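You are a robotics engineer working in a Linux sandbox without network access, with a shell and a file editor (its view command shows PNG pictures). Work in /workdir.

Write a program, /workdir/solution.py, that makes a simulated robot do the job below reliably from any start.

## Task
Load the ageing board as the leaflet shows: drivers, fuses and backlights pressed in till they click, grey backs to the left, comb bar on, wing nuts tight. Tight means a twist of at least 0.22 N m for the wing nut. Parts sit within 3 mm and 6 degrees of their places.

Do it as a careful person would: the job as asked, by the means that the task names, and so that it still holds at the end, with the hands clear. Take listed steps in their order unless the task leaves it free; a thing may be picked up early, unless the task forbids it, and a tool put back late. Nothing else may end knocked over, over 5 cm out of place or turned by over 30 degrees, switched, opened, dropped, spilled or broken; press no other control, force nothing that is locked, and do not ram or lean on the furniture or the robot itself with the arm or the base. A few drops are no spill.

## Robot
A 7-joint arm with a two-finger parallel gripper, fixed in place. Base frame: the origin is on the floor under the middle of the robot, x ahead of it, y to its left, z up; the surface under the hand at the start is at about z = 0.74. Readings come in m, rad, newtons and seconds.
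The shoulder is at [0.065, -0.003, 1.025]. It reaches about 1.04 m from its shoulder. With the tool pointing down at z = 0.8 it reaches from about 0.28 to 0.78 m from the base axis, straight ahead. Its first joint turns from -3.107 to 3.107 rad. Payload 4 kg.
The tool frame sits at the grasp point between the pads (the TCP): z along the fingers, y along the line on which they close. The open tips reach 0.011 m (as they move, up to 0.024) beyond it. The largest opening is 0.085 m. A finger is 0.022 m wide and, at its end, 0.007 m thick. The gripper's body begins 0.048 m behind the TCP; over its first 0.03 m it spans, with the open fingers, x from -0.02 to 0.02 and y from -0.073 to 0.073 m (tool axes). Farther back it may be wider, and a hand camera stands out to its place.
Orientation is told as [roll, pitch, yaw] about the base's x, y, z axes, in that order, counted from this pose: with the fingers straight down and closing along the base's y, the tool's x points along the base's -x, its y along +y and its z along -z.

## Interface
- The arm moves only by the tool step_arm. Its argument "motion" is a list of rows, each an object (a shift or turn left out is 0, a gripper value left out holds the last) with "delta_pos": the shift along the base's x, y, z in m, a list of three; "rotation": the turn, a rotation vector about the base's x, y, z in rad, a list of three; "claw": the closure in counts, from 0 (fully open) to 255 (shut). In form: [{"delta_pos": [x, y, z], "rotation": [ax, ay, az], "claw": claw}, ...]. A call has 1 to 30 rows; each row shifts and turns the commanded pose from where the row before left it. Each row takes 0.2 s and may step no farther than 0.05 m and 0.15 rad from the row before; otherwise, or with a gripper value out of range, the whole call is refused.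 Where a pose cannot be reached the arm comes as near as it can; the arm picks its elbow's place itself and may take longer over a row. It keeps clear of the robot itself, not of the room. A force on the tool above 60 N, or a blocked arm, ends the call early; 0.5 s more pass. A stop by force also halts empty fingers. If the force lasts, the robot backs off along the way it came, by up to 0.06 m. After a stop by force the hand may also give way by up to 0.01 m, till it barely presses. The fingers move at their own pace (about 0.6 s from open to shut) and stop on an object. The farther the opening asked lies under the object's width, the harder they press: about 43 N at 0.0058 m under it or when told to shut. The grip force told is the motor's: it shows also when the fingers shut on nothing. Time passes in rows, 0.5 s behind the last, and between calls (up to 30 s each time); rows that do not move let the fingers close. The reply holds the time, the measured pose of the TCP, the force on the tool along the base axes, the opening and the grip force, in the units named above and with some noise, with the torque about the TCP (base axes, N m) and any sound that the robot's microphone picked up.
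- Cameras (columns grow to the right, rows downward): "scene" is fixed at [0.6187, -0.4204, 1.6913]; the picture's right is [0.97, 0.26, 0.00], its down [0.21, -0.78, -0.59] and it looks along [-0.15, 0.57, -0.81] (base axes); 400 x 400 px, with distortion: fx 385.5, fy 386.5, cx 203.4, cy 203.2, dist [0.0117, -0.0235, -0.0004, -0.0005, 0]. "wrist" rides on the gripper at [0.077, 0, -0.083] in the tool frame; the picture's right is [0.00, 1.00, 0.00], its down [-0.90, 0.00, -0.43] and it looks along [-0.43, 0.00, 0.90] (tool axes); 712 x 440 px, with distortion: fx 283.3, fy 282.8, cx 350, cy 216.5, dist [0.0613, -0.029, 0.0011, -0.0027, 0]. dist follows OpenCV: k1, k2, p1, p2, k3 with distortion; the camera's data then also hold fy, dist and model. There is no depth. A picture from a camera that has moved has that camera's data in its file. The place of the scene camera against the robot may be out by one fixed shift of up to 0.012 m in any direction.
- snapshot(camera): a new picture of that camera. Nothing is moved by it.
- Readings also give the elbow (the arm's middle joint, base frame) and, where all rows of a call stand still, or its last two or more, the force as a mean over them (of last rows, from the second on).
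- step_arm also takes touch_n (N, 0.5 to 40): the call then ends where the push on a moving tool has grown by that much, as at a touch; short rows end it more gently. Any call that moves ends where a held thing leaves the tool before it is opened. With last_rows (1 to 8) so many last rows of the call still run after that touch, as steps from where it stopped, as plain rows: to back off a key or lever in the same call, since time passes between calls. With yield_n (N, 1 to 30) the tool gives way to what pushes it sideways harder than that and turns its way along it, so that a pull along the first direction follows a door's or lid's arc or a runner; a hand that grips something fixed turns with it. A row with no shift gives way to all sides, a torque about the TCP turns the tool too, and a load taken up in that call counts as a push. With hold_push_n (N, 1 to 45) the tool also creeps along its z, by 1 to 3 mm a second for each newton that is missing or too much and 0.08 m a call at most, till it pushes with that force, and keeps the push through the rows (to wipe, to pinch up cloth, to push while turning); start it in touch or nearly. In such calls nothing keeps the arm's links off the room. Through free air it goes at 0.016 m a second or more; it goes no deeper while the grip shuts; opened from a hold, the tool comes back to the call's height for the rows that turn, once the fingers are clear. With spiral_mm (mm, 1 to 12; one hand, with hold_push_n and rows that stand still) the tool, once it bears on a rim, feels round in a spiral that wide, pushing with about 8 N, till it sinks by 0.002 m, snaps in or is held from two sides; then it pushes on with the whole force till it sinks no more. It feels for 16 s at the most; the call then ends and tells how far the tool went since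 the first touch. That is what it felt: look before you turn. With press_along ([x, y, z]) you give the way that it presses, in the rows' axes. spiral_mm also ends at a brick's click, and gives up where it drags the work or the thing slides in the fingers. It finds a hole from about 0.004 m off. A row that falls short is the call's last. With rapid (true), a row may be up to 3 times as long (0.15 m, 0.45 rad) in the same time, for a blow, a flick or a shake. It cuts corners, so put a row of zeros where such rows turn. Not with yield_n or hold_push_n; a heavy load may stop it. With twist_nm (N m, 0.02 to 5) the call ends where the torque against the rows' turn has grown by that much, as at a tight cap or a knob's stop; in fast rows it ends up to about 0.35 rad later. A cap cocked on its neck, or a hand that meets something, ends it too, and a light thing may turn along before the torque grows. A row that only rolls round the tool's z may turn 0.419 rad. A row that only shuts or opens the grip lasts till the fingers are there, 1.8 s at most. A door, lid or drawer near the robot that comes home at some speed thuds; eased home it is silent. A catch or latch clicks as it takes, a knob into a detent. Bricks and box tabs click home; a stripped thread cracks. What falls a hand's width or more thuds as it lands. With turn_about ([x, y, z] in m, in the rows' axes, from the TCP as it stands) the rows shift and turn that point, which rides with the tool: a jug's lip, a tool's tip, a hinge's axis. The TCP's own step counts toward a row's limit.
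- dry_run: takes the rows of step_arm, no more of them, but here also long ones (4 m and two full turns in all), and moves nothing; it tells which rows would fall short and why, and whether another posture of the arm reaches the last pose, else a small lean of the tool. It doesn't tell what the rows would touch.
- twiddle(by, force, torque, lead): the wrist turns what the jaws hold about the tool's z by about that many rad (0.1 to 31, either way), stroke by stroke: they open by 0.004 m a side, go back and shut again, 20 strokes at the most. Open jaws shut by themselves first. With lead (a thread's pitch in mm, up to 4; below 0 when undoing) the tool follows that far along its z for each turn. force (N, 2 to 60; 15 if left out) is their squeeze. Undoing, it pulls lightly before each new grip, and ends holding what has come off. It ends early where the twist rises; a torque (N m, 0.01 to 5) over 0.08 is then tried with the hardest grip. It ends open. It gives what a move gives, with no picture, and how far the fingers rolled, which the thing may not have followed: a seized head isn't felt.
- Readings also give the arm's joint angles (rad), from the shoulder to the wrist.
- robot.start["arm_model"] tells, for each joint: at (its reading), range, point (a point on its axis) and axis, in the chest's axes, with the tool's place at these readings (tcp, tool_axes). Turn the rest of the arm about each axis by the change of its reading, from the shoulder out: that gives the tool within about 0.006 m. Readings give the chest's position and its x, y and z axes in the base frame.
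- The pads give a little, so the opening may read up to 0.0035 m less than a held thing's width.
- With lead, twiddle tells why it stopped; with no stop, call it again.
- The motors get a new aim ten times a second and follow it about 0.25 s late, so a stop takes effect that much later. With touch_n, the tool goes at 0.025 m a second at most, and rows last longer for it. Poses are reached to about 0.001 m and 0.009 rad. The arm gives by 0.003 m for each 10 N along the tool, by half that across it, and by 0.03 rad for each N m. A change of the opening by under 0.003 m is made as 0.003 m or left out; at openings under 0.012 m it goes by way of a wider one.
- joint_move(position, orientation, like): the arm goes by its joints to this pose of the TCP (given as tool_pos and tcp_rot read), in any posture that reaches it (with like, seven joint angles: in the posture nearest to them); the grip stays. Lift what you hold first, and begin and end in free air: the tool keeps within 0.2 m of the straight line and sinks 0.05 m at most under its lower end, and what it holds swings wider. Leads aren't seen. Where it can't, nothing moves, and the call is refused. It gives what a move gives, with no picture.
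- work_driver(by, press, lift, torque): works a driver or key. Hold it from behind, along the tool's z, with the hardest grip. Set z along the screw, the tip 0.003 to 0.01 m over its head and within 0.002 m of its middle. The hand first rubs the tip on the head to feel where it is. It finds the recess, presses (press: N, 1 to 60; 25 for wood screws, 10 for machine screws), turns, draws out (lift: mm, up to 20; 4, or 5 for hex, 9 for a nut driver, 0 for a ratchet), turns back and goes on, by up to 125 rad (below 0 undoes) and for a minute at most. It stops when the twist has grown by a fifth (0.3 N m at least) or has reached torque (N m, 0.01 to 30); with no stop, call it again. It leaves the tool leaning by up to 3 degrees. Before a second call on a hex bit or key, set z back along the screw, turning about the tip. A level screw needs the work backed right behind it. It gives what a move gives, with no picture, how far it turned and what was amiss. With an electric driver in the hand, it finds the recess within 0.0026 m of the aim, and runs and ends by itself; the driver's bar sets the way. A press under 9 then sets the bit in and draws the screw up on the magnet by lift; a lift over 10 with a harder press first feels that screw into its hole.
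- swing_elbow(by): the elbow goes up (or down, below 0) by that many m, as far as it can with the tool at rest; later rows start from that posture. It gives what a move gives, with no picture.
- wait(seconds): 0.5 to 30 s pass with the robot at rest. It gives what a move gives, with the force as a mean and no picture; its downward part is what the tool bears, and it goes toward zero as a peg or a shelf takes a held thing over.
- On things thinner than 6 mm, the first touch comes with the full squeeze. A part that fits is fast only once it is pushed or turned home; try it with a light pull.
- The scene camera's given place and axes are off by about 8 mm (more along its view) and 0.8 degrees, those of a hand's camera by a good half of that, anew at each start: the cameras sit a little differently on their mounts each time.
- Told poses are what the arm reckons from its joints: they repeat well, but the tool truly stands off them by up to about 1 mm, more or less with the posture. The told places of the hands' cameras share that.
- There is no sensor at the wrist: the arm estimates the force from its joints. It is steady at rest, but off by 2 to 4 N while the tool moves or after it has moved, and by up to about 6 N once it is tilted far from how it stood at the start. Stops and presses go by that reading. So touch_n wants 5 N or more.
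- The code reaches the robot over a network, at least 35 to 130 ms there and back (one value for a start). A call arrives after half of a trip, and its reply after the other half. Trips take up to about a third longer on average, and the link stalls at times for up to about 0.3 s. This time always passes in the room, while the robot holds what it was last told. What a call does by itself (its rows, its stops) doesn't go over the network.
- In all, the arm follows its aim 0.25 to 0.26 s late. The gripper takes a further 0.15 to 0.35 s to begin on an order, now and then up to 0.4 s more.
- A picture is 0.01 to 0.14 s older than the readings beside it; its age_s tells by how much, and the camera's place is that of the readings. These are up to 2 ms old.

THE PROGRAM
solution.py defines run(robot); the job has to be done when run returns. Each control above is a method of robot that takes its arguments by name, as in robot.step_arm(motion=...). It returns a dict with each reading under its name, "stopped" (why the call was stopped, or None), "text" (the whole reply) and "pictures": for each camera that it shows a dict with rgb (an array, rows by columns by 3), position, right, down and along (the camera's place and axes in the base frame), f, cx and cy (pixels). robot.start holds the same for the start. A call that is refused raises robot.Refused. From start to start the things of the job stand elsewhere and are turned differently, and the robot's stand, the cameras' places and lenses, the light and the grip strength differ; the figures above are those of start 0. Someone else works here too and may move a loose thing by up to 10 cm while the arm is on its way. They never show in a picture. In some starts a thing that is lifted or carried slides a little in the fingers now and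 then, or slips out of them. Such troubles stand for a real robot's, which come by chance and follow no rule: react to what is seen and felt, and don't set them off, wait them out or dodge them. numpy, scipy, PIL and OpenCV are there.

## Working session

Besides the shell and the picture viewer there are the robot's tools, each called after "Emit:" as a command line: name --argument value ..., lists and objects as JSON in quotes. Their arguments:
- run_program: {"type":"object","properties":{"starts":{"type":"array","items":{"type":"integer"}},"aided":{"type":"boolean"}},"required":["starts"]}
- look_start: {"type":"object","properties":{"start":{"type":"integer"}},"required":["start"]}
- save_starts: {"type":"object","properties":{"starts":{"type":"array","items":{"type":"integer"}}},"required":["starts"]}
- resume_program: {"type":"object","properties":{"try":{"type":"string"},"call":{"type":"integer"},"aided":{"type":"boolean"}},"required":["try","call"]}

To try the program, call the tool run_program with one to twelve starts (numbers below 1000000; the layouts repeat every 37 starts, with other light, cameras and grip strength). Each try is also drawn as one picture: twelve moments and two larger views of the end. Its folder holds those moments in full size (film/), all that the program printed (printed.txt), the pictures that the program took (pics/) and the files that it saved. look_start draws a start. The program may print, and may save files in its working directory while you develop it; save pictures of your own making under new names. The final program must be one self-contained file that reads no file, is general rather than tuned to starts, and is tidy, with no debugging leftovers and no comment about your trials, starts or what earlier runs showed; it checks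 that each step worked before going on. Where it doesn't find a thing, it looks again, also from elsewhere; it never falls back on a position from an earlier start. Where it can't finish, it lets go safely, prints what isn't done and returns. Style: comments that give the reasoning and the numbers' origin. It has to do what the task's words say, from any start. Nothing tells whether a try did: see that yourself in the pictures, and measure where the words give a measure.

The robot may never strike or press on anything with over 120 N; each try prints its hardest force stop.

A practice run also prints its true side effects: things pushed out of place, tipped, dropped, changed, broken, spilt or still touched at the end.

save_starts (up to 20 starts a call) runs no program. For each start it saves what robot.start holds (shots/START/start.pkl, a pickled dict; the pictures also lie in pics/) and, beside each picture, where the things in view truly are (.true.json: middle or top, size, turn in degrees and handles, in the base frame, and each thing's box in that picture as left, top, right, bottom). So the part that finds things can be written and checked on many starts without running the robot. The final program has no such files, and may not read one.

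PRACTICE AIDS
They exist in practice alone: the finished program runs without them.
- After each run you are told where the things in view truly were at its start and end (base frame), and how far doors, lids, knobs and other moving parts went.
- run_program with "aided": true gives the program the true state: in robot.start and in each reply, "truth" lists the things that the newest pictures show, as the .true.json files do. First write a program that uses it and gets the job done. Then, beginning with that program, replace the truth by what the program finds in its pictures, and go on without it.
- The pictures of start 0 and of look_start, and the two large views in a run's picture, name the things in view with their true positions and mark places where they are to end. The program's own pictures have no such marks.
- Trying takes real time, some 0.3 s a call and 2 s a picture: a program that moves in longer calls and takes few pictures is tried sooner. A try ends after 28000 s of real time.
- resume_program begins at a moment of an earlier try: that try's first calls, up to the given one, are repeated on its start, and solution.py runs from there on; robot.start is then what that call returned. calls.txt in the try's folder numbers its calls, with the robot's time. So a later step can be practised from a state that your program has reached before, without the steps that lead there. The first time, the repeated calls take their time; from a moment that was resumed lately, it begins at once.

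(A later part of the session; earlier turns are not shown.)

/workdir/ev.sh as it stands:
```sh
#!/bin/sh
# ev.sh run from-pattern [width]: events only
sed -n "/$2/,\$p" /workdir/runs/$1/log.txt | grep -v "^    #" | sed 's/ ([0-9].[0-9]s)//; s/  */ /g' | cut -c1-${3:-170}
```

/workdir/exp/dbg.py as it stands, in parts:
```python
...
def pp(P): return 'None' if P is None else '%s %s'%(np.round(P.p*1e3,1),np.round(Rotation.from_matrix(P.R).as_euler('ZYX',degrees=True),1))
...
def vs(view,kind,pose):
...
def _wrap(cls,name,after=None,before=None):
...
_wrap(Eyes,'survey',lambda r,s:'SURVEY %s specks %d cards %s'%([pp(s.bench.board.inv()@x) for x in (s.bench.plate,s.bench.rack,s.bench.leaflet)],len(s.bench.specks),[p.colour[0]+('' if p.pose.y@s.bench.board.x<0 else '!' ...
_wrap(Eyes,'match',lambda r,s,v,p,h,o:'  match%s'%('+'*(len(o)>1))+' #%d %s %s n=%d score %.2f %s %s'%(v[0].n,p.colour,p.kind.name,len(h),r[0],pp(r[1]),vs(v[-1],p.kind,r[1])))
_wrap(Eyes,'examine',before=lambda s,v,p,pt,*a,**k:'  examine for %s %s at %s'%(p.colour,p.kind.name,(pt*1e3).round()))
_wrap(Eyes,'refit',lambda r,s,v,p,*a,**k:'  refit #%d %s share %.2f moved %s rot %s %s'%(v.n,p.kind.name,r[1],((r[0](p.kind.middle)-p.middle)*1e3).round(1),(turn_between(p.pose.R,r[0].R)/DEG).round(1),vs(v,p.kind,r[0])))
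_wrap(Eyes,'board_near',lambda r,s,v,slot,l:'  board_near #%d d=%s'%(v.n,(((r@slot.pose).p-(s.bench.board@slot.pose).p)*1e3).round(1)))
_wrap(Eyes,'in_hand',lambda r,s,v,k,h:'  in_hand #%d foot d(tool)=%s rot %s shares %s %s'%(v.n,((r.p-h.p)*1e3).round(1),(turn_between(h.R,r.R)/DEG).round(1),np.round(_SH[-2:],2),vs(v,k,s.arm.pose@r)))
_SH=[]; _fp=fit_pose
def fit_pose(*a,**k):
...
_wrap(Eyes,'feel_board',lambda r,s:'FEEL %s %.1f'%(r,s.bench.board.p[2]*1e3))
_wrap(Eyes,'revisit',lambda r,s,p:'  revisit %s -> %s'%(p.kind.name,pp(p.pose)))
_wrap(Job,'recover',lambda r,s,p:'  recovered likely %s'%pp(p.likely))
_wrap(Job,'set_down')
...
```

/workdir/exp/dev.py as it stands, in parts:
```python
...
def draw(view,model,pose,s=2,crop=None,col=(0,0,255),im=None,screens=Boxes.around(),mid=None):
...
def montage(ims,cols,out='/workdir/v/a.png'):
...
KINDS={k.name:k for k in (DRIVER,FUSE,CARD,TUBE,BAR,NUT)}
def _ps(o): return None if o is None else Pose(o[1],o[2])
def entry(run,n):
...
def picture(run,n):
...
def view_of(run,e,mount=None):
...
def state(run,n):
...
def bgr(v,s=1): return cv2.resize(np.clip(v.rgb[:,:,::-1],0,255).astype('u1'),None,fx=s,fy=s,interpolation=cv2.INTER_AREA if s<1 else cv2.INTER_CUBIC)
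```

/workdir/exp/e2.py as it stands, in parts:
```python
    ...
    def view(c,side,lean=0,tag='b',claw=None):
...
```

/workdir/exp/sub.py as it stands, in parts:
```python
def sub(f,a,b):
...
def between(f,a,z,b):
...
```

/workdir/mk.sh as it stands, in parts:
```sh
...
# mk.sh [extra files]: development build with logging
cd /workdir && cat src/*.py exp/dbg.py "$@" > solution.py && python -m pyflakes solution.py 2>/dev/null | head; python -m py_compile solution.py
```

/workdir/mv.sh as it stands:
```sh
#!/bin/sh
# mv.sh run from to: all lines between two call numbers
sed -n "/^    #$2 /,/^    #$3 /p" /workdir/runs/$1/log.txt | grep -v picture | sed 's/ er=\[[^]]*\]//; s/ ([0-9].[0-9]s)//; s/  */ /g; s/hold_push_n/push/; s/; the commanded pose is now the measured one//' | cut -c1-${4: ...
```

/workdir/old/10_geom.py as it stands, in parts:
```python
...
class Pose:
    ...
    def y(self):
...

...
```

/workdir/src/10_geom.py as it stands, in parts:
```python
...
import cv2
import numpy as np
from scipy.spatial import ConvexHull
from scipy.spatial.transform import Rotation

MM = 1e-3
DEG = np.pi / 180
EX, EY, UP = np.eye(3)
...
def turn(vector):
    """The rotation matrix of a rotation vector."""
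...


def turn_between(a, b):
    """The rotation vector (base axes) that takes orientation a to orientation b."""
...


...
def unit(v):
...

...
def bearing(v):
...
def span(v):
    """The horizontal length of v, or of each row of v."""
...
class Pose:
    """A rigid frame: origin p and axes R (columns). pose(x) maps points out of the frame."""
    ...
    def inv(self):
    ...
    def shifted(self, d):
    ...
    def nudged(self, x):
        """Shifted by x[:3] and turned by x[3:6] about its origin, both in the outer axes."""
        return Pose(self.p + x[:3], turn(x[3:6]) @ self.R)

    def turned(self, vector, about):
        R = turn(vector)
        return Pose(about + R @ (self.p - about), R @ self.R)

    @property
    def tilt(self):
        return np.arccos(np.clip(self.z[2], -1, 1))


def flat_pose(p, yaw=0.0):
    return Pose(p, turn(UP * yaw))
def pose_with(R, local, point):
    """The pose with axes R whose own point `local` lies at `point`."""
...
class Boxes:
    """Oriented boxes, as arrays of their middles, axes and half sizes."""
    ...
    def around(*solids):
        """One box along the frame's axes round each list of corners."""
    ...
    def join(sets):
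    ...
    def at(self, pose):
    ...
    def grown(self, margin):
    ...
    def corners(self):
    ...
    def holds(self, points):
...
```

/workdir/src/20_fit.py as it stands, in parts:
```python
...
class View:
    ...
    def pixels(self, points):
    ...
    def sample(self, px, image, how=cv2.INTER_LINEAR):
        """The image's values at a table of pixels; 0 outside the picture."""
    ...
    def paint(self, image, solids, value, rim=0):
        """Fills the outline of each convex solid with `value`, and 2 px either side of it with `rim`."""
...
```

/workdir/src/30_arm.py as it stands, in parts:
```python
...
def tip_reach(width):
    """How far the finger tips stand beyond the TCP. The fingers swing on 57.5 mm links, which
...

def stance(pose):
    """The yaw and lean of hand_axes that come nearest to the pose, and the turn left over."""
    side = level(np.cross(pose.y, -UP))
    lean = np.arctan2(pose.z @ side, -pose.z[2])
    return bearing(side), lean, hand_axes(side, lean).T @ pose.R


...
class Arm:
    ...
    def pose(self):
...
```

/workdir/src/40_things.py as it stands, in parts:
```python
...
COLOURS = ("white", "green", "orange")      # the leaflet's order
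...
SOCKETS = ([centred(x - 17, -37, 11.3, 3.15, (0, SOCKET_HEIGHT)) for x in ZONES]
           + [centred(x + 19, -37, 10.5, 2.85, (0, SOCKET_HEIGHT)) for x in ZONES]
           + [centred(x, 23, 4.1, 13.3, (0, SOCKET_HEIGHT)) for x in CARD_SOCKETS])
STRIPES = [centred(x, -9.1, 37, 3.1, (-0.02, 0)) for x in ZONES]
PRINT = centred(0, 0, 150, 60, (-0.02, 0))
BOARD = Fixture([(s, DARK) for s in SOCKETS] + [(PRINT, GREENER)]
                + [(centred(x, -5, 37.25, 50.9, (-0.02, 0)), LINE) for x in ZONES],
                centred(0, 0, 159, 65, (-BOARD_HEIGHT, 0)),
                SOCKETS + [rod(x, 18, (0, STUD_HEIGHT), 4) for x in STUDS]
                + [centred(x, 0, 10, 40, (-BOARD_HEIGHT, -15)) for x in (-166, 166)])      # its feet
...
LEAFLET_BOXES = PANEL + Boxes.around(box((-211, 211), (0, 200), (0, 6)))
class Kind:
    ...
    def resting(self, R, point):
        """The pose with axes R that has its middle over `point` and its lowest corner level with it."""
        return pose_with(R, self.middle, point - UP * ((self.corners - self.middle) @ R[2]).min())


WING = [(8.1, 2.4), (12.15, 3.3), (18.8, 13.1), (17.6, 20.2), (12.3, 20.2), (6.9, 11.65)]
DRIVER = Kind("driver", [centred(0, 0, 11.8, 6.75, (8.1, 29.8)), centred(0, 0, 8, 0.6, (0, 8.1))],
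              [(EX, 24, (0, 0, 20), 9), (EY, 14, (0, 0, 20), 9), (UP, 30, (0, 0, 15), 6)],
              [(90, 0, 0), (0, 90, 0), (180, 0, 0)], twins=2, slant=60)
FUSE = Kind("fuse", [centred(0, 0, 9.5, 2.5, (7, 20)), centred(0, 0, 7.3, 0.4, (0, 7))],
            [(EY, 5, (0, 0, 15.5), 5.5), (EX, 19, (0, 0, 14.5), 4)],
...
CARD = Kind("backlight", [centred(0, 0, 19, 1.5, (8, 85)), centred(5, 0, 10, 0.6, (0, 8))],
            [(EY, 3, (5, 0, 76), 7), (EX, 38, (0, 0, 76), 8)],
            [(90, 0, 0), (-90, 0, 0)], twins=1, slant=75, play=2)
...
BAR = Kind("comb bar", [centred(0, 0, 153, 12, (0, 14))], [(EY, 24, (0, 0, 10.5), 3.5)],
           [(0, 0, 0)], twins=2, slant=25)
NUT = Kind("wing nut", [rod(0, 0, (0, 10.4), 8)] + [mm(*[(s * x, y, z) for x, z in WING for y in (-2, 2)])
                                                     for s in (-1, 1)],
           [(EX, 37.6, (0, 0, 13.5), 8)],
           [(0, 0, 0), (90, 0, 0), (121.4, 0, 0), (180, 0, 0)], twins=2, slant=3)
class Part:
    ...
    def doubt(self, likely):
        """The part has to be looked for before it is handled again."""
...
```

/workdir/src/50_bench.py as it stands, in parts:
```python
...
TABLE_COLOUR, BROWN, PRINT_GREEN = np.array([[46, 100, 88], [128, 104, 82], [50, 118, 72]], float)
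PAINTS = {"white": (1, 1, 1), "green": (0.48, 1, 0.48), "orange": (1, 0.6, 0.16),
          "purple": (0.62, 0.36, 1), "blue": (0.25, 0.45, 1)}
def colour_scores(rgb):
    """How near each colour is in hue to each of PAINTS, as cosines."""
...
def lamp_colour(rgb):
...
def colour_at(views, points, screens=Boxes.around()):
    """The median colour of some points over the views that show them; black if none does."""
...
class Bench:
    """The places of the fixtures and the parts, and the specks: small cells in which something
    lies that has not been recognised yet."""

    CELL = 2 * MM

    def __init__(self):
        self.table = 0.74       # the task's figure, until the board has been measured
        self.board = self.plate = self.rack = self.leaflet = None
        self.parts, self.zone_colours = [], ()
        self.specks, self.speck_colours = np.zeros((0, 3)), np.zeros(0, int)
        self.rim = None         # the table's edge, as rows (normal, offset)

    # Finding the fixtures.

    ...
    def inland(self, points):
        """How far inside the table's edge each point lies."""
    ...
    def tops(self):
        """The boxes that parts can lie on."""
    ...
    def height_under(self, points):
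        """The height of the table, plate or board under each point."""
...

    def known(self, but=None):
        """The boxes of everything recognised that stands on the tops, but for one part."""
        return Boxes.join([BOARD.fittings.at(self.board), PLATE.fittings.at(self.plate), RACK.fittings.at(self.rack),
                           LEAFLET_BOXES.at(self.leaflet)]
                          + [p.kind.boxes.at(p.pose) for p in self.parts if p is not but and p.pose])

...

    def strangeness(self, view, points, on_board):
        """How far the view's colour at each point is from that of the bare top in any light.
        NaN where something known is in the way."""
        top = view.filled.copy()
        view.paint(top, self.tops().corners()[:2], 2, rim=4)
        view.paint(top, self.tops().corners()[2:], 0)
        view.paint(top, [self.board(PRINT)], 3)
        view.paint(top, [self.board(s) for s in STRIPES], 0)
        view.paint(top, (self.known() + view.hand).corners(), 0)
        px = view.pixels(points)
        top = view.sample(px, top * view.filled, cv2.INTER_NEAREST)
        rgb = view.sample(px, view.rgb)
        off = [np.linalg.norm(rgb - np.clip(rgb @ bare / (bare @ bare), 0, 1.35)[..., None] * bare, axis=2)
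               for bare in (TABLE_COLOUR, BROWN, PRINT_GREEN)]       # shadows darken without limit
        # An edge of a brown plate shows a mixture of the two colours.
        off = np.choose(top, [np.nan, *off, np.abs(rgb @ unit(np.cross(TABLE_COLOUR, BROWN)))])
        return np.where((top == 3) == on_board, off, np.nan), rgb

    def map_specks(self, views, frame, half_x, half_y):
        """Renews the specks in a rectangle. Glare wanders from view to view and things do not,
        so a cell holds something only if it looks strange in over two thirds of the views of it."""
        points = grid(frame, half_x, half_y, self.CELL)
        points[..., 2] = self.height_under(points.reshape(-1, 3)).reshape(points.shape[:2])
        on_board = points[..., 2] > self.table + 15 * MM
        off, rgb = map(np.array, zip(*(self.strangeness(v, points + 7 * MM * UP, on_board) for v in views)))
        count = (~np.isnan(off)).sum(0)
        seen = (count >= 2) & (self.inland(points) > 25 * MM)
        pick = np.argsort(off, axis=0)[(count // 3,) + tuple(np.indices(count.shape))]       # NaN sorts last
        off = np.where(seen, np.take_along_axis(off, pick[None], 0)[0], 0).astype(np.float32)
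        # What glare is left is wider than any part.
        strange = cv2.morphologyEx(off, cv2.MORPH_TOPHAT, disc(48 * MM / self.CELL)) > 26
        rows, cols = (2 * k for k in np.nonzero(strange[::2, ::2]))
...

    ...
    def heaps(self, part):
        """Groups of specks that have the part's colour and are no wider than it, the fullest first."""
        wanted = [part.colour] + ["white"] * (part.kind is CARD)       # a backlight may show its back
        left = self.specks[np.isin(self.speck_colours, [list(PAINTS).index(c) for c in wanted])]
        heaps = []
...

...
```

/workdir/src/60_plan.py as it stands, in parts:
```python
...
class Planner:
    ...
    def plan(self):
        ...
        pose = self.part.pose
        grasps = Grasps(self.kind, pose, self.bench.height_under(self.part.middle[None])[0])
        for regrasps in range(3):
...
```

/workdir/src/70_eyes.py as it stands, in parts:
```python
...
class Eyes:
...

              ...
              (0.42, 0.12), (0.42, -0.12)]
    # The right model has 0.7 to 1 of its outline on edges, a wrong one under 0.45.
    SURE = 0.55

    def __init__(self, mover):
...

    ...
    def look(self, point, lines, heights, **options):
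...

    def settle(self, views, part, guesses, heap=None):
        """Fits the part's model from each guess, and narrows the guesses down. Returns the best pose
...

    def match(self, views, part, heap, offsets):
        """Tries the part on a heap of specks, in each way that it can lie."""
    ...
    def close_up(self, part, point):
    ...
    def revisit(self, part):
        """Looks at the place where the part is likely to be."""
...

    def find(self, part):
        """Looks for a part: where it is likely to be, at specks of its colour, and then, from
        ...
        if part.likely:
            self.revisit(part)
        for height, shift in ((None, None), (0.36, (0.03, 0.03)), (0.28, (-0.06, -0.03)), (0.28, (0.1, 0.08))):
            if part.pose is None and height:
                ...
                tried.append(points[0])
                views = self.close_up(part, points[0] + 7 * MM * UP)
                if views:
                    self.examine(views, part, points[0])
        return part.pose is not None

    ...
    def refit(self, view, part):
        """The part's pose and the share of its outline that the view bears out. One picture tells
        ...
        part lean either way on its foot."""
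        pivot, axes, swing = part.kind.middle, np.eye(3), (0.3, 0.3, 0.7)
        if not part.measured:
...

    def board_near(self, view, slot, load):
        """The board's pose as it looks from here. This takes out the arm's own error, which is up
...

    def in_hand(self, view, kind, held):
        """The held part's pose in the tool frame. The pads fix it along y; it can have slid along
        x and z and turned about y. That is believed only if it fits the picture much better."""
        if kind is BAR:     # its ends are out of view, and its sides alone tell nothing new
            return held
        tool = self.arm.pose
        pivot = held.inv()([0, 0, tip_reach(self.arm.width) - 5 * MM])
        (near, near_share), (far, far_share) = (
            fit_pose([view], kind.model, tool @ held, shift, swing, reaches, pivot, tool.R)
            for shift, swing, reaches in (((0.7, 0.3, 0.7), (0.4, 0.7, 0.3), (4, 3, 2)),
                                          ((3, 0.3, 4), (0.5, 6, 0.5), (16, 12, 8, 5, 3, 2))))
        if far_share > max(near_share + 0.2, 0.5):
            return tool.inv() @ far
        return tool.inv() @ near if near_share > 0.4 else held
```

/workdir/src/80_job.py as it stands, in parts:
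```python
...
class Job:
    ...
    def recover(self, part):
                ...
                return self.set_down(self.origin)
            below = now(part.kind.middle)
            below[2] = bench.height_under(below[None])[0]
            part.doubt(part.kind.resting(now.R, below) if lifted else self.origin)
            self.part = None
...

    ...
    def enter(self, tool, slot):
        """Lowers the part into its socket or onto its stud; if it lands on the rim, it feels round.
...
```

View /workdir/v/a.png

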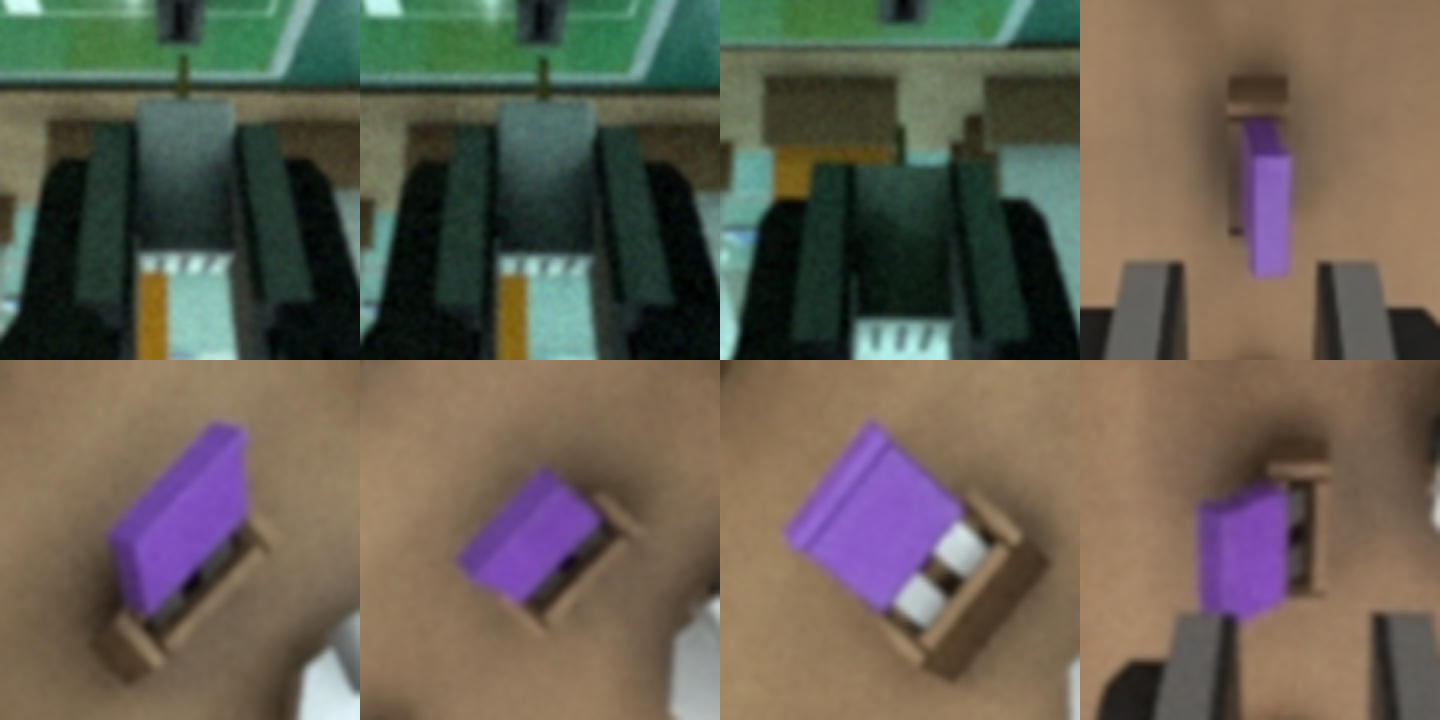

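```bash
cd /workdir
cat > exp/cases.py <<'E'
import re
def cases(runs,what):
    out=[]
    for run in runs:
        col=None
        for l in open(f'/workdir/runs/{run}/log.txt'):
            if l.startswith('=='): col='purple' if 'fuse' in l else 'blue' if 'comb' in l else next((c for c in COLOURS if c in l),'white'); kind=next(k for k in KINDS.values() if k.name in l); done=False
            if l.startswith('  seat') and 'True' in l: done=True
            m=re.match(r'  %s #(\d+)'%what,l)
            if m and not done: out.append((run,int(m[1]),kind,col))
    return out
def tdiff(v,kind,pose):
    W={'driver':'driver','fuse':'fuse','backlight':'backlight','spacer tube':'tube','comb bar':'comb','wing nut':'nut'}
    ts=[t for t in (v.truth or []) if W[kind.name] in t['name']]
    if not ts: return None,None
    t=min(ts,key=lambda t:np.linalg.norm(np.array(t['centre'])-pose(kind.middle)))
    d=(np.array(t['centre'])-pose(kind.middle))*1e3
    return (d,t) if np.linalg.norm(d)<25 else (None,None)
def crop(v,p,r=45,s=4):
    c=(v.pixels(np.asarray(p))).astype(int); im=cv2.copyMakeBorder(bgr(v),r,r,r,r,0); c=np.clip(c,0,[711,439])
    return cv2.resize(im[c[1]:c[1]+2*r,c[0]:c[0]+2*r],None,fx=s,fy=s,interpolation=cv2.INTER_CUBIC)
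def runs_of(*nums): return sorted(d.split('/')[-1] for n in nums for d in glob.glob('/workdir/runs/%03d_start*'%n))
E
cat >> exp/dev.py <<'E'
exec(open('/workdir/exp/cases.py').read())
E
cat > exp/t20.py <<'E'
exec(open('/workdir/exp/dev.py').read())
C=cases(runs_of(22),'in_hand'); ims=[]; print(len(C))
for run,n,kind,col in C:
    v=view_of(run,n); e=entry(run,n); P=_ps(e['tool'])@_ps(e['held'][1]); d,t=tdiff(v,kind,P)
    if d is not None and (np.linalg.norm(d)>1.8 or abs(t['tilt']-P.tilt/DEG)>2.5): print(run,n,kind.name,d.round(1),t['tilt'],round(P.tilt/DEG))
    if kind is not BAR and (kind is not CARD or n%3==0): ims.append(cv2.resize(draw(v,kind.model,P,2,110,mid=kind.middle),None,fx=.8,fy=.8,interpolation=cv2.INTER_AREA))
print(len(ims)); montage(ims[:40],8)
E
python exp/t20.py
```

```text
51
022_start22 306 fuse [-1.  -1.9  1.8] 15 6
022_start22 356 fuse [0.2 0.  0.8] 93 90
022_start5 87 driver [ 0.2 -0.7 -1.7] 90 90
022_start5 128 driver [ 0.2 -0.1 -3.1] 1 0
022_start5 139 driver [ 0.4 -0.5 -3.1] 1 0
022_start5 152 driver [-5.8  5.8  7.1] 13 0
43
```

View /workdir/v/a.png

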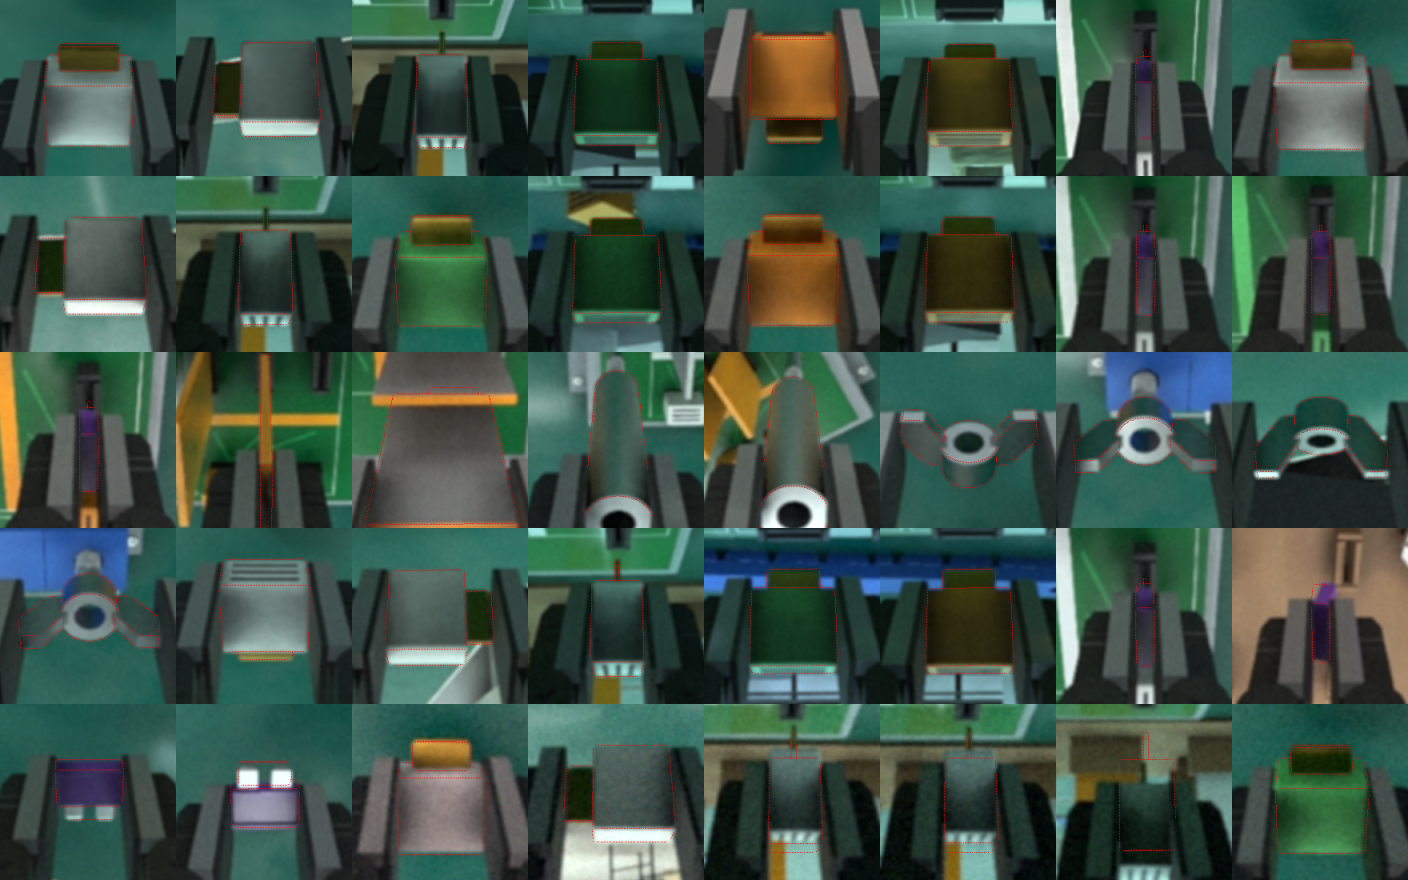

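```bash
cd /workdir && cp -r src old/src_022 && cat > /tmp/ed.py <<'E'
exec(open('/workdir/exp/sub.py').read())
# --- strangeness with covers, hull search
between('src/50_bench.py','    def strangeness','    def map_specks','''    def strangeness(self, view, points, covers):
        """For a table of points: how far the view's colour there is from that of the bare top in any
        light (NaN where `covers` are in the way), that colour, and whether the top is the board's print."""
        top = view.filled.copy()
        view.paint(top, self.tops().corners()[:2], 2, rim=4)
        view.paint(top, self.tops().corners()[2:], 0)
        view.paint(top, [self.board(PRINT)], 3)
        view.paint(top, (covers + view.hand).corners(), 0)
        px = view.pixels(points)
        top = view.sample(px, top * view.filled, cv2.INTER_NEAREST)
        rgb = view.sample(px, view.rgb)
        off = [np.linalg.norm(rgb - np.clip(rgb @ bare / (bare @ bare), 0, 1.35)[..., None] * bare, axis=2)
               for bare in (TABLE_COLOUR, BROWN, PRINT_GREEN)]       # shadows darken without limit
        # An edge of a brown plate shows a mixture of the two colours.
        return np.choose(top, [np.nan, *off, np.abs(rgb @ unit(np.cross(TABLE_COLOUR, BROWN)))]), rgb, top == 3

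    def votes(self, view, points, part):
        """Which of a table of points show a colour of the part that no known thing accounts for."""
        votes = False
        for colour in part.colours:
            covers = [p.kind.boxes.at(p.pose) for p in self.parts if p.pose and colour in p.colours]
            covers += [Boxes.around(s).at(self.board) for s, c in zip(STRIPES, self.zone_colours) if c == colour]
            covers += [BOARD.fittings[len(SOCKETS):].at(self.board)] * (colour == "white")
            off, rgb, _ = self.strangeness(view, points, Boxes.join(covers + [LEAFLET_BOXES.at(self.leaflet)]))
            votes |= (off > self.STRANGE) & (colour_scores(rgb).argmax(-1) == list(PAINTS).index(colour))
        return votes

    def tumbled(self, views, part, point):
        """Poses at any tilt, best first, in which the part fills the space within 0.1 m of the point
        that shows its colour from all sides. Each climbs there from a random start by random steps."""
        cell, shape, kind, chance = 2.5 * MM, (80, 80, 48), part.kind, np.random.default_rng(0)
        corner = np.array([point[0] - 0.1, point[1] - 0.1, self.table])
        cubes = corner + cell * np.indices(shape).reshape(3, -1, shape[2]).transpose(1, 2, 0)
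        fill = np.mean([self.votes(view, cubes, part) for view in views], axis=0) ** 3
        fill *= (self.inland(cubes[:, :1]) > 0) & (cubes[..., 2] >= self.height_under(cubes[:, 0])[:, None])
        if (fill > 0.2).sum() < 8:
            return []
        starts = chance.choice(cubes.reshape(-1, 3), 300, p=(fill ** 2).ravel() / (fill ** 2).sum())
        fill = ndimage.gaussian_filter(fill.reshape(shape), 0.6)
        body = chance.uniform(kind.corners.min(0), kind.corners.max(0), (900, 3))
        body = body[kind.boxes.holds(body)][:120] - kind.middle

        def filling(p, R):
            where = (p[:, None] + body @ R.transpose(0, 2, 1) - corner) / cell
            return ndimage.map_coordinates(fill, where.transpose(2, 0, 1), order=1).mean(1)

        p, R = starts, Rotation.from_quat(chance.normal(size=(len(starts), 4))).as_matrix()
        score = filling(p, R)
        for scale in np.geomspace(1, 0.05, 160):
            step = scale * chance.normal(size=(len(p), 6)) * chance.random((len(p), 1))
            q, S = p + 0.4 * kind.radius * step[:, :3], Rotation.from_rotvec(step[:, 3:]).as_matrix() @ R
            new = filling(q, S)
            gain = new > score
            p[gain], R[gain], score[gain] = q[gain], S[gain], new[gain]
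        return [pose_with(R[k], kind.middle, p[k]) for k in np.argsort(-score)]

''')
sub('src/50_bench.py','''        on_board = points[..., 2] > self.table + 15 * MM
        off, rgb = map(np.array, zip(*(self.strangeness(v, points + 7 * MM * UP, on_board) for v in views)))
''','''        covers = self.known() + Boxes.around(*STRIPES).at(self.board)
        off, rgb, on_print = map(np.array, zip(*(self.strangeness(v, points + 7 * MM * UP, covers) for v in views)))
        off[on_print != (points[..., 2] > self.table + 15 * MM)] = np.nan
''')
sub('src/50_bench.py','self.CELL)) > 26','self.CELL)) > self.STRANGE')
sub('src/50_bench.py','''    CELL = 2 * MM
''','''    CELL = 2 * MM
    STRANGE = 26        # grey levels; a bare top's grain and mottling stay under this
''')
sub('src/50_bench.py','''        wanted = [part.colour] + ["white"] * (part.kind is CARD)       # a backlight may show its back
        left = self.specks[np.isin(self.speck_colours, [list(PAINTS).index(c) for c in wanted])]''','''        left = self.specks[np.isin(self.speck_colours, [list(PAINTS).index(c) for c in part.colours])]''')
sub('src/40_things.py','''    @property
    def middle(self):''','''    @property
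    def colours(self):
        return {self.colour, "white"} if self.kind is CARD else {self.colour}      # grey counts as white

    @property
    def middle(self):''')
sub('src/40_things.py','''        return pose_with(R, self.middle, point - UP * ((self.corners - self.middle) @ R[2]).min())
''','''        return pose_with(R, self.middle, point - UP * ((self.corners - self.middle) @ R[2]).min())

    def lying(self, point, yaw):
        """The part at rest over the point, in each way that it can lie and at each turn from `yaw` on."""
        step = 90 if self.radius > 0.03 else 20       # a long part's direction is plain to see
        return [self.resting(turn(UP * (yaw + more * DEG)) @ R, point) for R in self.lies
                for more in range(0, 360 // len(self.twins) if abs(R[2, 2]) > 0.99 else 360, step)]
''')
sub('src/10_geom.py','import numpy as np\n','import numpy as np\nfrom scipy import ndimage\n')
between('src/70_eyes.py','    def settle(self','    def find(self','''    def match(self, views, part, guesses, heap=()):
        """Fits the part's model from each guess, and narrows the guesses down. Returns the best pose
        and its score: the share of its outline that lies on edges, less a little for specks of the
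        heap that it leaves unexplained."""
        kind, screens = part.kind, self.bench.known(but=part)
        screens = screens[span(screens.p - guesses[0].p) < 0.25]
        for keep, shift, swing, reaches in ((10, (5, 5, 2), (4, 4, 8), (9, 5)), (3, (2, 2, 2), (6, 6, 5), (5, 4, 3)),
                                            (1, (1, 1, 1), (3, 3, 3), (3, 2))):
            fits = []
            for guess in guesses:
                pose, score = fit_pose(views, kind.model, guess, shift, swing, reaches, kind.middle,
                                       screens=screens, spacing=max(3, 60 * kind.radius))
                if len(heap):
                    score -= 0.5 * (1 - kind.boxes.at(pose).grown(5 * MM).holds(heap + 7 * MM * UP).mean())
                fits.append((score, pose))
            fits = sorted(fits, key=lambda f: -f[0])[:keep]
            guesses = [pose for _, pose in fits]
        return fits[0]

    def sightings(self, views, part, point):
        """What the views may show at the point, as (score, pose, part); the quickest tests come first."""
        bench, size = self.bench, part.kind.radius + 0.07
        if part.likely and span(part.likely(part.kind.middle) - point) < 0.01:
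            yield *self.match(views, part, [part.likely]), part
        # Any of the missing parts, lying flat on a heap of specks of its colour.
        bench.map_specks(views, flat_pose(point), size, size)
        for other in {(p.kind, p.colour): p for p in [*bench.parts, part] if p.pose is None}.values():
            for heap in [h for h in bench.heaps(other) if span(h.mean(0) - point) < other.kind.radius + 0.01][:1]:
                long_way = bearing(np.linalg.eigh(np.cov(heap[:, :2].T))[1][:, 1])
                yield *self.match(views, other, other.kind.lying(bench.under(heap.mean(0)), long_way), heap), other
        # The part itself, further off or propped up on something.
        guesses = bench.tumbled(views, part, point)[:120]
        if guesses:
            flat = part.kind.lying(bench.under(guesses[0](part.kind.middle)), bearing(guesses[0].z))
            yield *self.match(views, part, flat + guesses), part

    def examine(self, part, point):
        """Looks closely at a point where the part may be, and enters whichever missing part is there."""
        heights = np.array([0.17, 0.21, 0.26, 0.32]) + max(0, part.kind.radius - 0.09)
        views, best = self.look(point, self.TRIPLE, heights, part=part), (0,)
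        for score, pose, other in self.sightings(views, part, point) if views else ():
            if other.kind is DRIVER and lamp_colour(colour_at(views, pose([DRIVER.middle]))) != other.colour:
                continue
            best = max(best, (score, other, pose), key=lambda sighting: sighting[0])
            if score > 0.78:
                break
        # The right model has 0.65 to 1 of its outline on edges; a wrong one mostly has under 0.5.
        if best[0] > 0.55:
            self.bench.enter(*best[1:])

''')
sub('src/70_eyes.py','''    # The right model has 0.7 to 1 of its outline on edges, a wrong one under 0.45.
    SURE = 0.55
''','')
sub('src/70_eyes.py','            self.revisit(part)\n','            self.examine(part, part.likely(part.kind.middle))\n')
sub('src/70_eyes.py','''                views = self.close_up(part, points[0] + 7 * MM * UP)
                if views:
                    self.examine(views, part, points[0])
''','''                self.examine(part, points[0] + 7 * MM * UP)
''')
sub('src/50_bench.py','''    def known(self''','''    def under(self, point):
        return np.append(point[:2], self.height_under(point[None]))

    def known(self''')
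between('src/70_eyes.py','        pivot, axes, swing = part.kind.middle','    def board_near','''        pivot, axes, swing, leans = part.kind.middle, np.eye(3), (0.3, 0.3, 0.7), (0,)
        if not part.measured:
            pivot, axes, swing, leans = np.zeros(3), part.pose.R, (part.kind.play / 2, 0.1, 1), (0, -1, 1)
        return max((fit_pose([view], part.kind.model, part.pose @ Pose(R=turn(EX * lean * part.kind.play * DEG)),
                             (1.5, 1.5, 0.4), swing, (8, 5, 3, 2), pivot, axes, screens=self.bench.known(but=part))
                    for lean in leans), key=lambda f: f[1])

''')
between('src/70_eyes.py','    def in_hand',None,'''    def in_hand(self, view, kind, held):
        """The held part's pose in the tool frame. It can have slid down between the pads, or, less
        likely, turned between them. The greater the change, the better it has to fit the picture."""
        if kind is BAR:     # its ends are out of view, and its sides alone tell nothing new
            return held
        tool = self.arm.pose
        pads, fits = tool([0, 0, tip_reach(self.arm.width) - 5 * MM]), [(0.3, tool @ held)]
        for slid, turned in itertools.product((0, 2, 4, 6, 9, 12, -3), (0, -7, 7, -14, 14)):
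            guess = (tool @ held).shifted(-slid * MM * rising(tool)).turned(tool.y * turned * DEG, pads)
            pose, share = fit_pose([view], kind.model, guess, (0.7, 0.3, 0.7), (0.4, 2 if turned else 0.7, 0.3),
                                   (4, 3, 2), guess.inv()(pads), tool.R)
            fits.append((share - 0.04 * (slid != 0) - 0.01 * abs(slid) - 0.15 * (turned != 0) - 0.005 * abs(turned), pose))
        return tool.inv() @ max(fits, key=lambda f: f[0])[1]
''')
sub('src/30_arm.py','''def stance(pose):''','''def rising(tool):
    """The steepest way up that slides along the pads' faces."""
    return unit(UP - tool.y[2] * tool.y)


def stance(pose):''')
sub('src/80_job.py','''            below = now(part.kind.middle)
            below[2] = bench.height_under(below[None])[0]
            part.doubt(part.kind.resting(now.R, below) if lifted else self.origin)''','''            part.doubt(part.kind.resting(now.R, bench.under(now(part.kind.middle))) if lifted else self.origin)''')
sub('src/60_plan.py','self.bench.height_under(self.part.middle[None])[0]','self.bench.under(self.part.middle)[2]')
sub('exp/dbg.py',"""lambda r,s,v,p,h,o:'  match%s'%('+'*(len(o)>1))+' #%d %s %s n=%d score %.2f %s %s'%(v[0].n,p.colour,p.kind.name,len(h)""","""lambda r,s,v,p,g,h=():'  match #%d %s %s g=%d n=%d score %.2f %s %s'%(v[0].n,p.colour,p.kind.name,len(g),len(h)""")
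sub('exp/dbg.py',"before=lambda s,v,p,pt,*a,**k:'  examine","before=lambda s,p,pt,*a,**k:'  examine")
sub('exp/dbg.py',"_wrap(Eyes,'revisit',lambda r,s,p:'  revisit %s -> %s'%(p.kind.name,pp(p.pose)))\n","")
sub('exp/dbg.py',"""rot %s shares %s %s'%(v.n,((r.p-h.p)*1e3).round(1),(turn_between(h.R,r.R)/DEG).round(1),np.round(_SH[-2:],2),vs(v,k,s.arm.pose@r)))""","""rot %s shares %.2f/%.2f %s'%(v.n,((r.p-h.p)*1e3).round(1),(turn_between(h.R,r.R)/DEG).round(1),_SH[-35],max(_SH[-35:]),vs(v,k,s.arm.pose@r)))""")
E
python /tmp/ed.py && ./mk.sh && cat > exp/t21.py <<'E'
exec(open('/workdir/exp/dev.py').read())
rng=np.random.default_rng(1)
C=[c for c in cases(runs_of(22),'in_hand') if c[2] is not BAR]; bad=0; tot=0; t0=time.time()
for run,n,kind,col in C:
    v=view_of(run,n); e=entry(run,n); j=state(run,n); tool=j.arm.pose; held=j.held
    r=j.eyes.in_hand(v,kind,held); d,t=tdiff(v,kind,tool@r); ch=(r.p-held.p)*1e3
    if np.linalg.norm(ch)>1.3 or (d is not None and np.linalg.norm(d)>1.8): print(run,n,kind.name,'change',ch.round(1),(turn_between(held.R,r.R)[1]/DEG).round(1),'truth',d if d is None else d.round(1))
    for k in range(2):
        s=rng.uniform(1.5,7); h=tool.inv()@(tool@r).shifted(rising(tool)*s*MM)
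        q=j.eyes.in_hand(v,kind,h); err=((tool@q).p-(tool@r).p)*1e3; tot+=1
        if np.linalg.norm(err[:2])>1.2 or abs(err[2])>2: bad+=1; print('   fail',run,n,kind.name,'slid %.1f'%s,err.round(1))
print(bad,tot,(time.time()-t0)/tot/1.5)
C=cases(runs_of(22),'refit')
for run,n,kind,col in C:
    v=view_of(run,n); j=state(run,n); p=min((p for p in j.bench.parts if p.kind is kind and p.pose),key=lambda p:span(p.middle-j.arm.pose.p))
    p.measured=kind in (DRIVER,NUT,BAR) or (run=='022_start22' and n>255)
    pose,share=j.eyes.refit(v,p); d,t=tdiff(v,kind,pose)
    if share<0.6 or (d is not None and np.linalg.norm(d)>2): print(run,n,kind.name,'%.2f'%share,d if d is None else d.round(1),t and t['tilt'],round(pose.tilt/DEG))
E
python exp/t21.py
```

```text
022_start0 172 driver change [-2.7  0.   3.3] 0.1 truth [-0.7  0.5  4.6]
022_start0 213 fuse change [ 0.4  0.2 -2.7] -0.1 truth [-0.9  1.3 -2.5]
   fail 022_start0 213 fuse slid 3.3 [-0.2  0.1  3.5]
   fail 022_start0 213 fuse slid 5.8 [ 0.5 -0.7  5.1]
022_start1 146 driver change [-1.   0.   1.7] -0.6 truth [0.5 0.9 1.5]
022_start1 266 fuse change [-0.7 -0.3  1.6] -0.0 truth None
   fail 022_start1 287 fuse slid 5.8 [0.2 0.1 5.7]
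   fail 022_start1 329 backlight slid 4.4 [0.7 0.7 4.3]
   fail 022_start1 349 backlight slid 4.0 [0.7 0.7 3.7]
   fail 022_start1 368 backlight slid 5.0 [0.9 0.8 4.6]
   fail 022_start1 368 backlight slid 6.2 [0.8 0.8 3.9]
   fail 022_start1 389 backlight slid 4.8 [0.9 0.8 4.3]
   fail 022_start1 389 backlight slid 2.9 [0.6 0.6 2.9]
   fail 022_start1 410 backlight slid 6.1 [0.9 0.9 5.5]
   fail 022_start1 410 backlight slid 4.3 [0.7 0.7 4.1]
   fail 022_start1 431 backlight slid 5.6 [0.9 0.9 5.1]
   fail 022_start1 450 backlight slid 2.3 [0.5 0.5 2.4]
022_start22 306 fuse change [-0.5  0.3  1.8] -0.1 truth [-0.5 -2.3  3.6]
   fail 022_start22 306 fuse slid 5.2 [ 0.  -0.6  2.8]
   fail 022_start22 306 fuse slid 6.6 [ 0.  -0.4  2.3]
022_start22 338 fuse change [-1.1 -0.   1.4] 0.0 truth [1.4 1.4 1.8]
   fail 022_start22 338 fuse slid 6.4 [-1.1 -0.7 -1.7]
022_start5 128 driver change [2.2 0.1 2.1] 0.0 truth [ 0.1  0.2 -0.1]
022_start5 139 driver change [1.9 0.  1.8] 0.0 truth [ 0.2 -0.2 -0.5]
022_start5 152 driver change [-2.3  0.  -2.4] 0.1 truth [-5.8  5.9  3.8]
   fail 022_start5 152 driver slid 2.5 [-0.1  0.   2.5]
17 100 0.13391276200612387
022_start1 179 driver 0.00 None None 91
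022_start22 267 fuse 0.33 [ 6.3 -1.6  3.2] 44 4
022_start22 280 fuse 0.52 [7.3 2.  3.6] 44 3
022_start22 297 fuse 0.51 [-5.7 -1.7  4.8] 43 6
```

```bash
cd /workdir && cat runs/*/log.txt 2>/dev/null | grep spiral_mm | grep -o "'stopped[^]]*\|'the tool went[^]]*" | sed 's/[-0-9.]\+/N/g' | sort | uniq -c; grep -h "heard" runs/022*/log.txt | grep -o "hold_push_n': [0-9]*\|heard: [a-z ,]*" | paste -sd' ' | sed "s/hold_push_n': //g; s/heard: //g" | cut -c1-600; grep -B1 -A3 "spiral_mm" runs/022_start1/log.txt | sed 's/ er=\[[^]]*\]//; s/  */ /g' | cut -c1-250 | head -20; grep -A1 "tighten" runs/022_start1/log.txt | cut -c1-100; grep -B9 "tighten True" runs/022_start1/log.txt | grep -o "Tz=[-0-9.]*" | paste -sd' '; grep -c "twist_nm" runs/022_start1/log.txt
```

```text
      8 'stopped in row N: it sank and bears again, or is held from two sides; the commanded pose is now the measured one'
     12 'the tool went since the first touch: [N, N, N
30 snap 30 snap 30 snap 38 snap 20 snap 30 snap 30 snap 30 snap 20 snap 30 snap 30 snap 20 snap 20 snap 20 snap 20 snap 20 snap 20 snap 20 snap 30 snap 20 snap 20 snap 30 snap 20 snap 30 snap pop 30 snap thud 20 snap
 #246 3{'touch_n': 8} t=444 p=[384.3 326.4 805.2] e=[0.2 0.1 6.4] F=[ 0.4 -0.8 3.3] Tz=-0.12 w=5.2 ['touch']
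 #247 5{'hold_push_n': 12, 'spiral_mm': 3} t=461 p=[384.7 326.6 804. ] e=[ 0.6 0.3 -1.2] F=[-0.51 -1.05 8.91] Tz=0.1 w=5.2 ['the tool went since the first touch: [0.0005, 0.0004, -0.0013]']
 #248 5{'hold_push_n': 20} t=463 p=[385.7 326.3 802.5] e=[ 1. -0.3 2.6] F=[-9.23 -1.12 17.35] Tz=0.04 w=5.2 
 #249 5{'hold_push_n': 30} t=464 p=[385.5 326.2 799.1] e=[ 0.8 -0.4 4.6] F=[-10.51 -3.18 27.21] Tz=-0.05 w=5.2 ['heard: snap']
 seat fuse of the white zone True d=[ 1.2 -0. 0.3] (0.0s)
--
 #289 3{'touch_n': 8} t=525 p=[494.5 215.7 804.8] e=[ 0.2 -0. 6.4] F=[-0.2 1. 2.8] Tz=-0.21 w=5.2 ['touch']
 #290 5{'hold_push_n': 12, 'spiral_mm': 3} t=542 p=[495.1 216.1 803. ] e=[ 0.8 0.4 -1.8] F=[-1.69 0.37 9.44] Tz=0.12 w=5.2 ['the tool went since the first touch: [0.0006, 0.0004, -0.0017]']
 #291 5{'hold_push_n': 20} t=544 p=[495.5 215.9 802.3] e=[ 0.4 -0.2 3.6] F=[-7.82 -2.43 17.86] Tz=0.0 w=5.2 
 #292 5{'hold_push_n': 30} t=546 p=[495.7 215.9 798.5] e=[ 0.6 -0.2 4.4] F=[-10.04 -4.27 26.77] Tz=-0.1 w=5.2 ['heard: snap']
 seat fuse of the orange zone True d=[1.4 0.2 0.1] (0.0s)
  tighten True (0.0s)
  seat left wing nut True d=[ 0.3 -0.1  0.1] (0.2s)
--
  tighten True (0.0s)
  seat right wing nut True d=[-0.2 -0.6 -0.7] (0.2s)
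Tz=0.19 Tz=0.26 Tz=0.39 Tz=0.24 Tz=0.39 Tz=0.38 Tz=0.37 Tz=0.42 Tz=0.64 Tz=-0.12 Tz=-0.07 Tz=0.25 Tz=0.41 Tz=0.57 Tz=0.3 Tz=0.28 Tz=0.66 Tz=0.68
24
```

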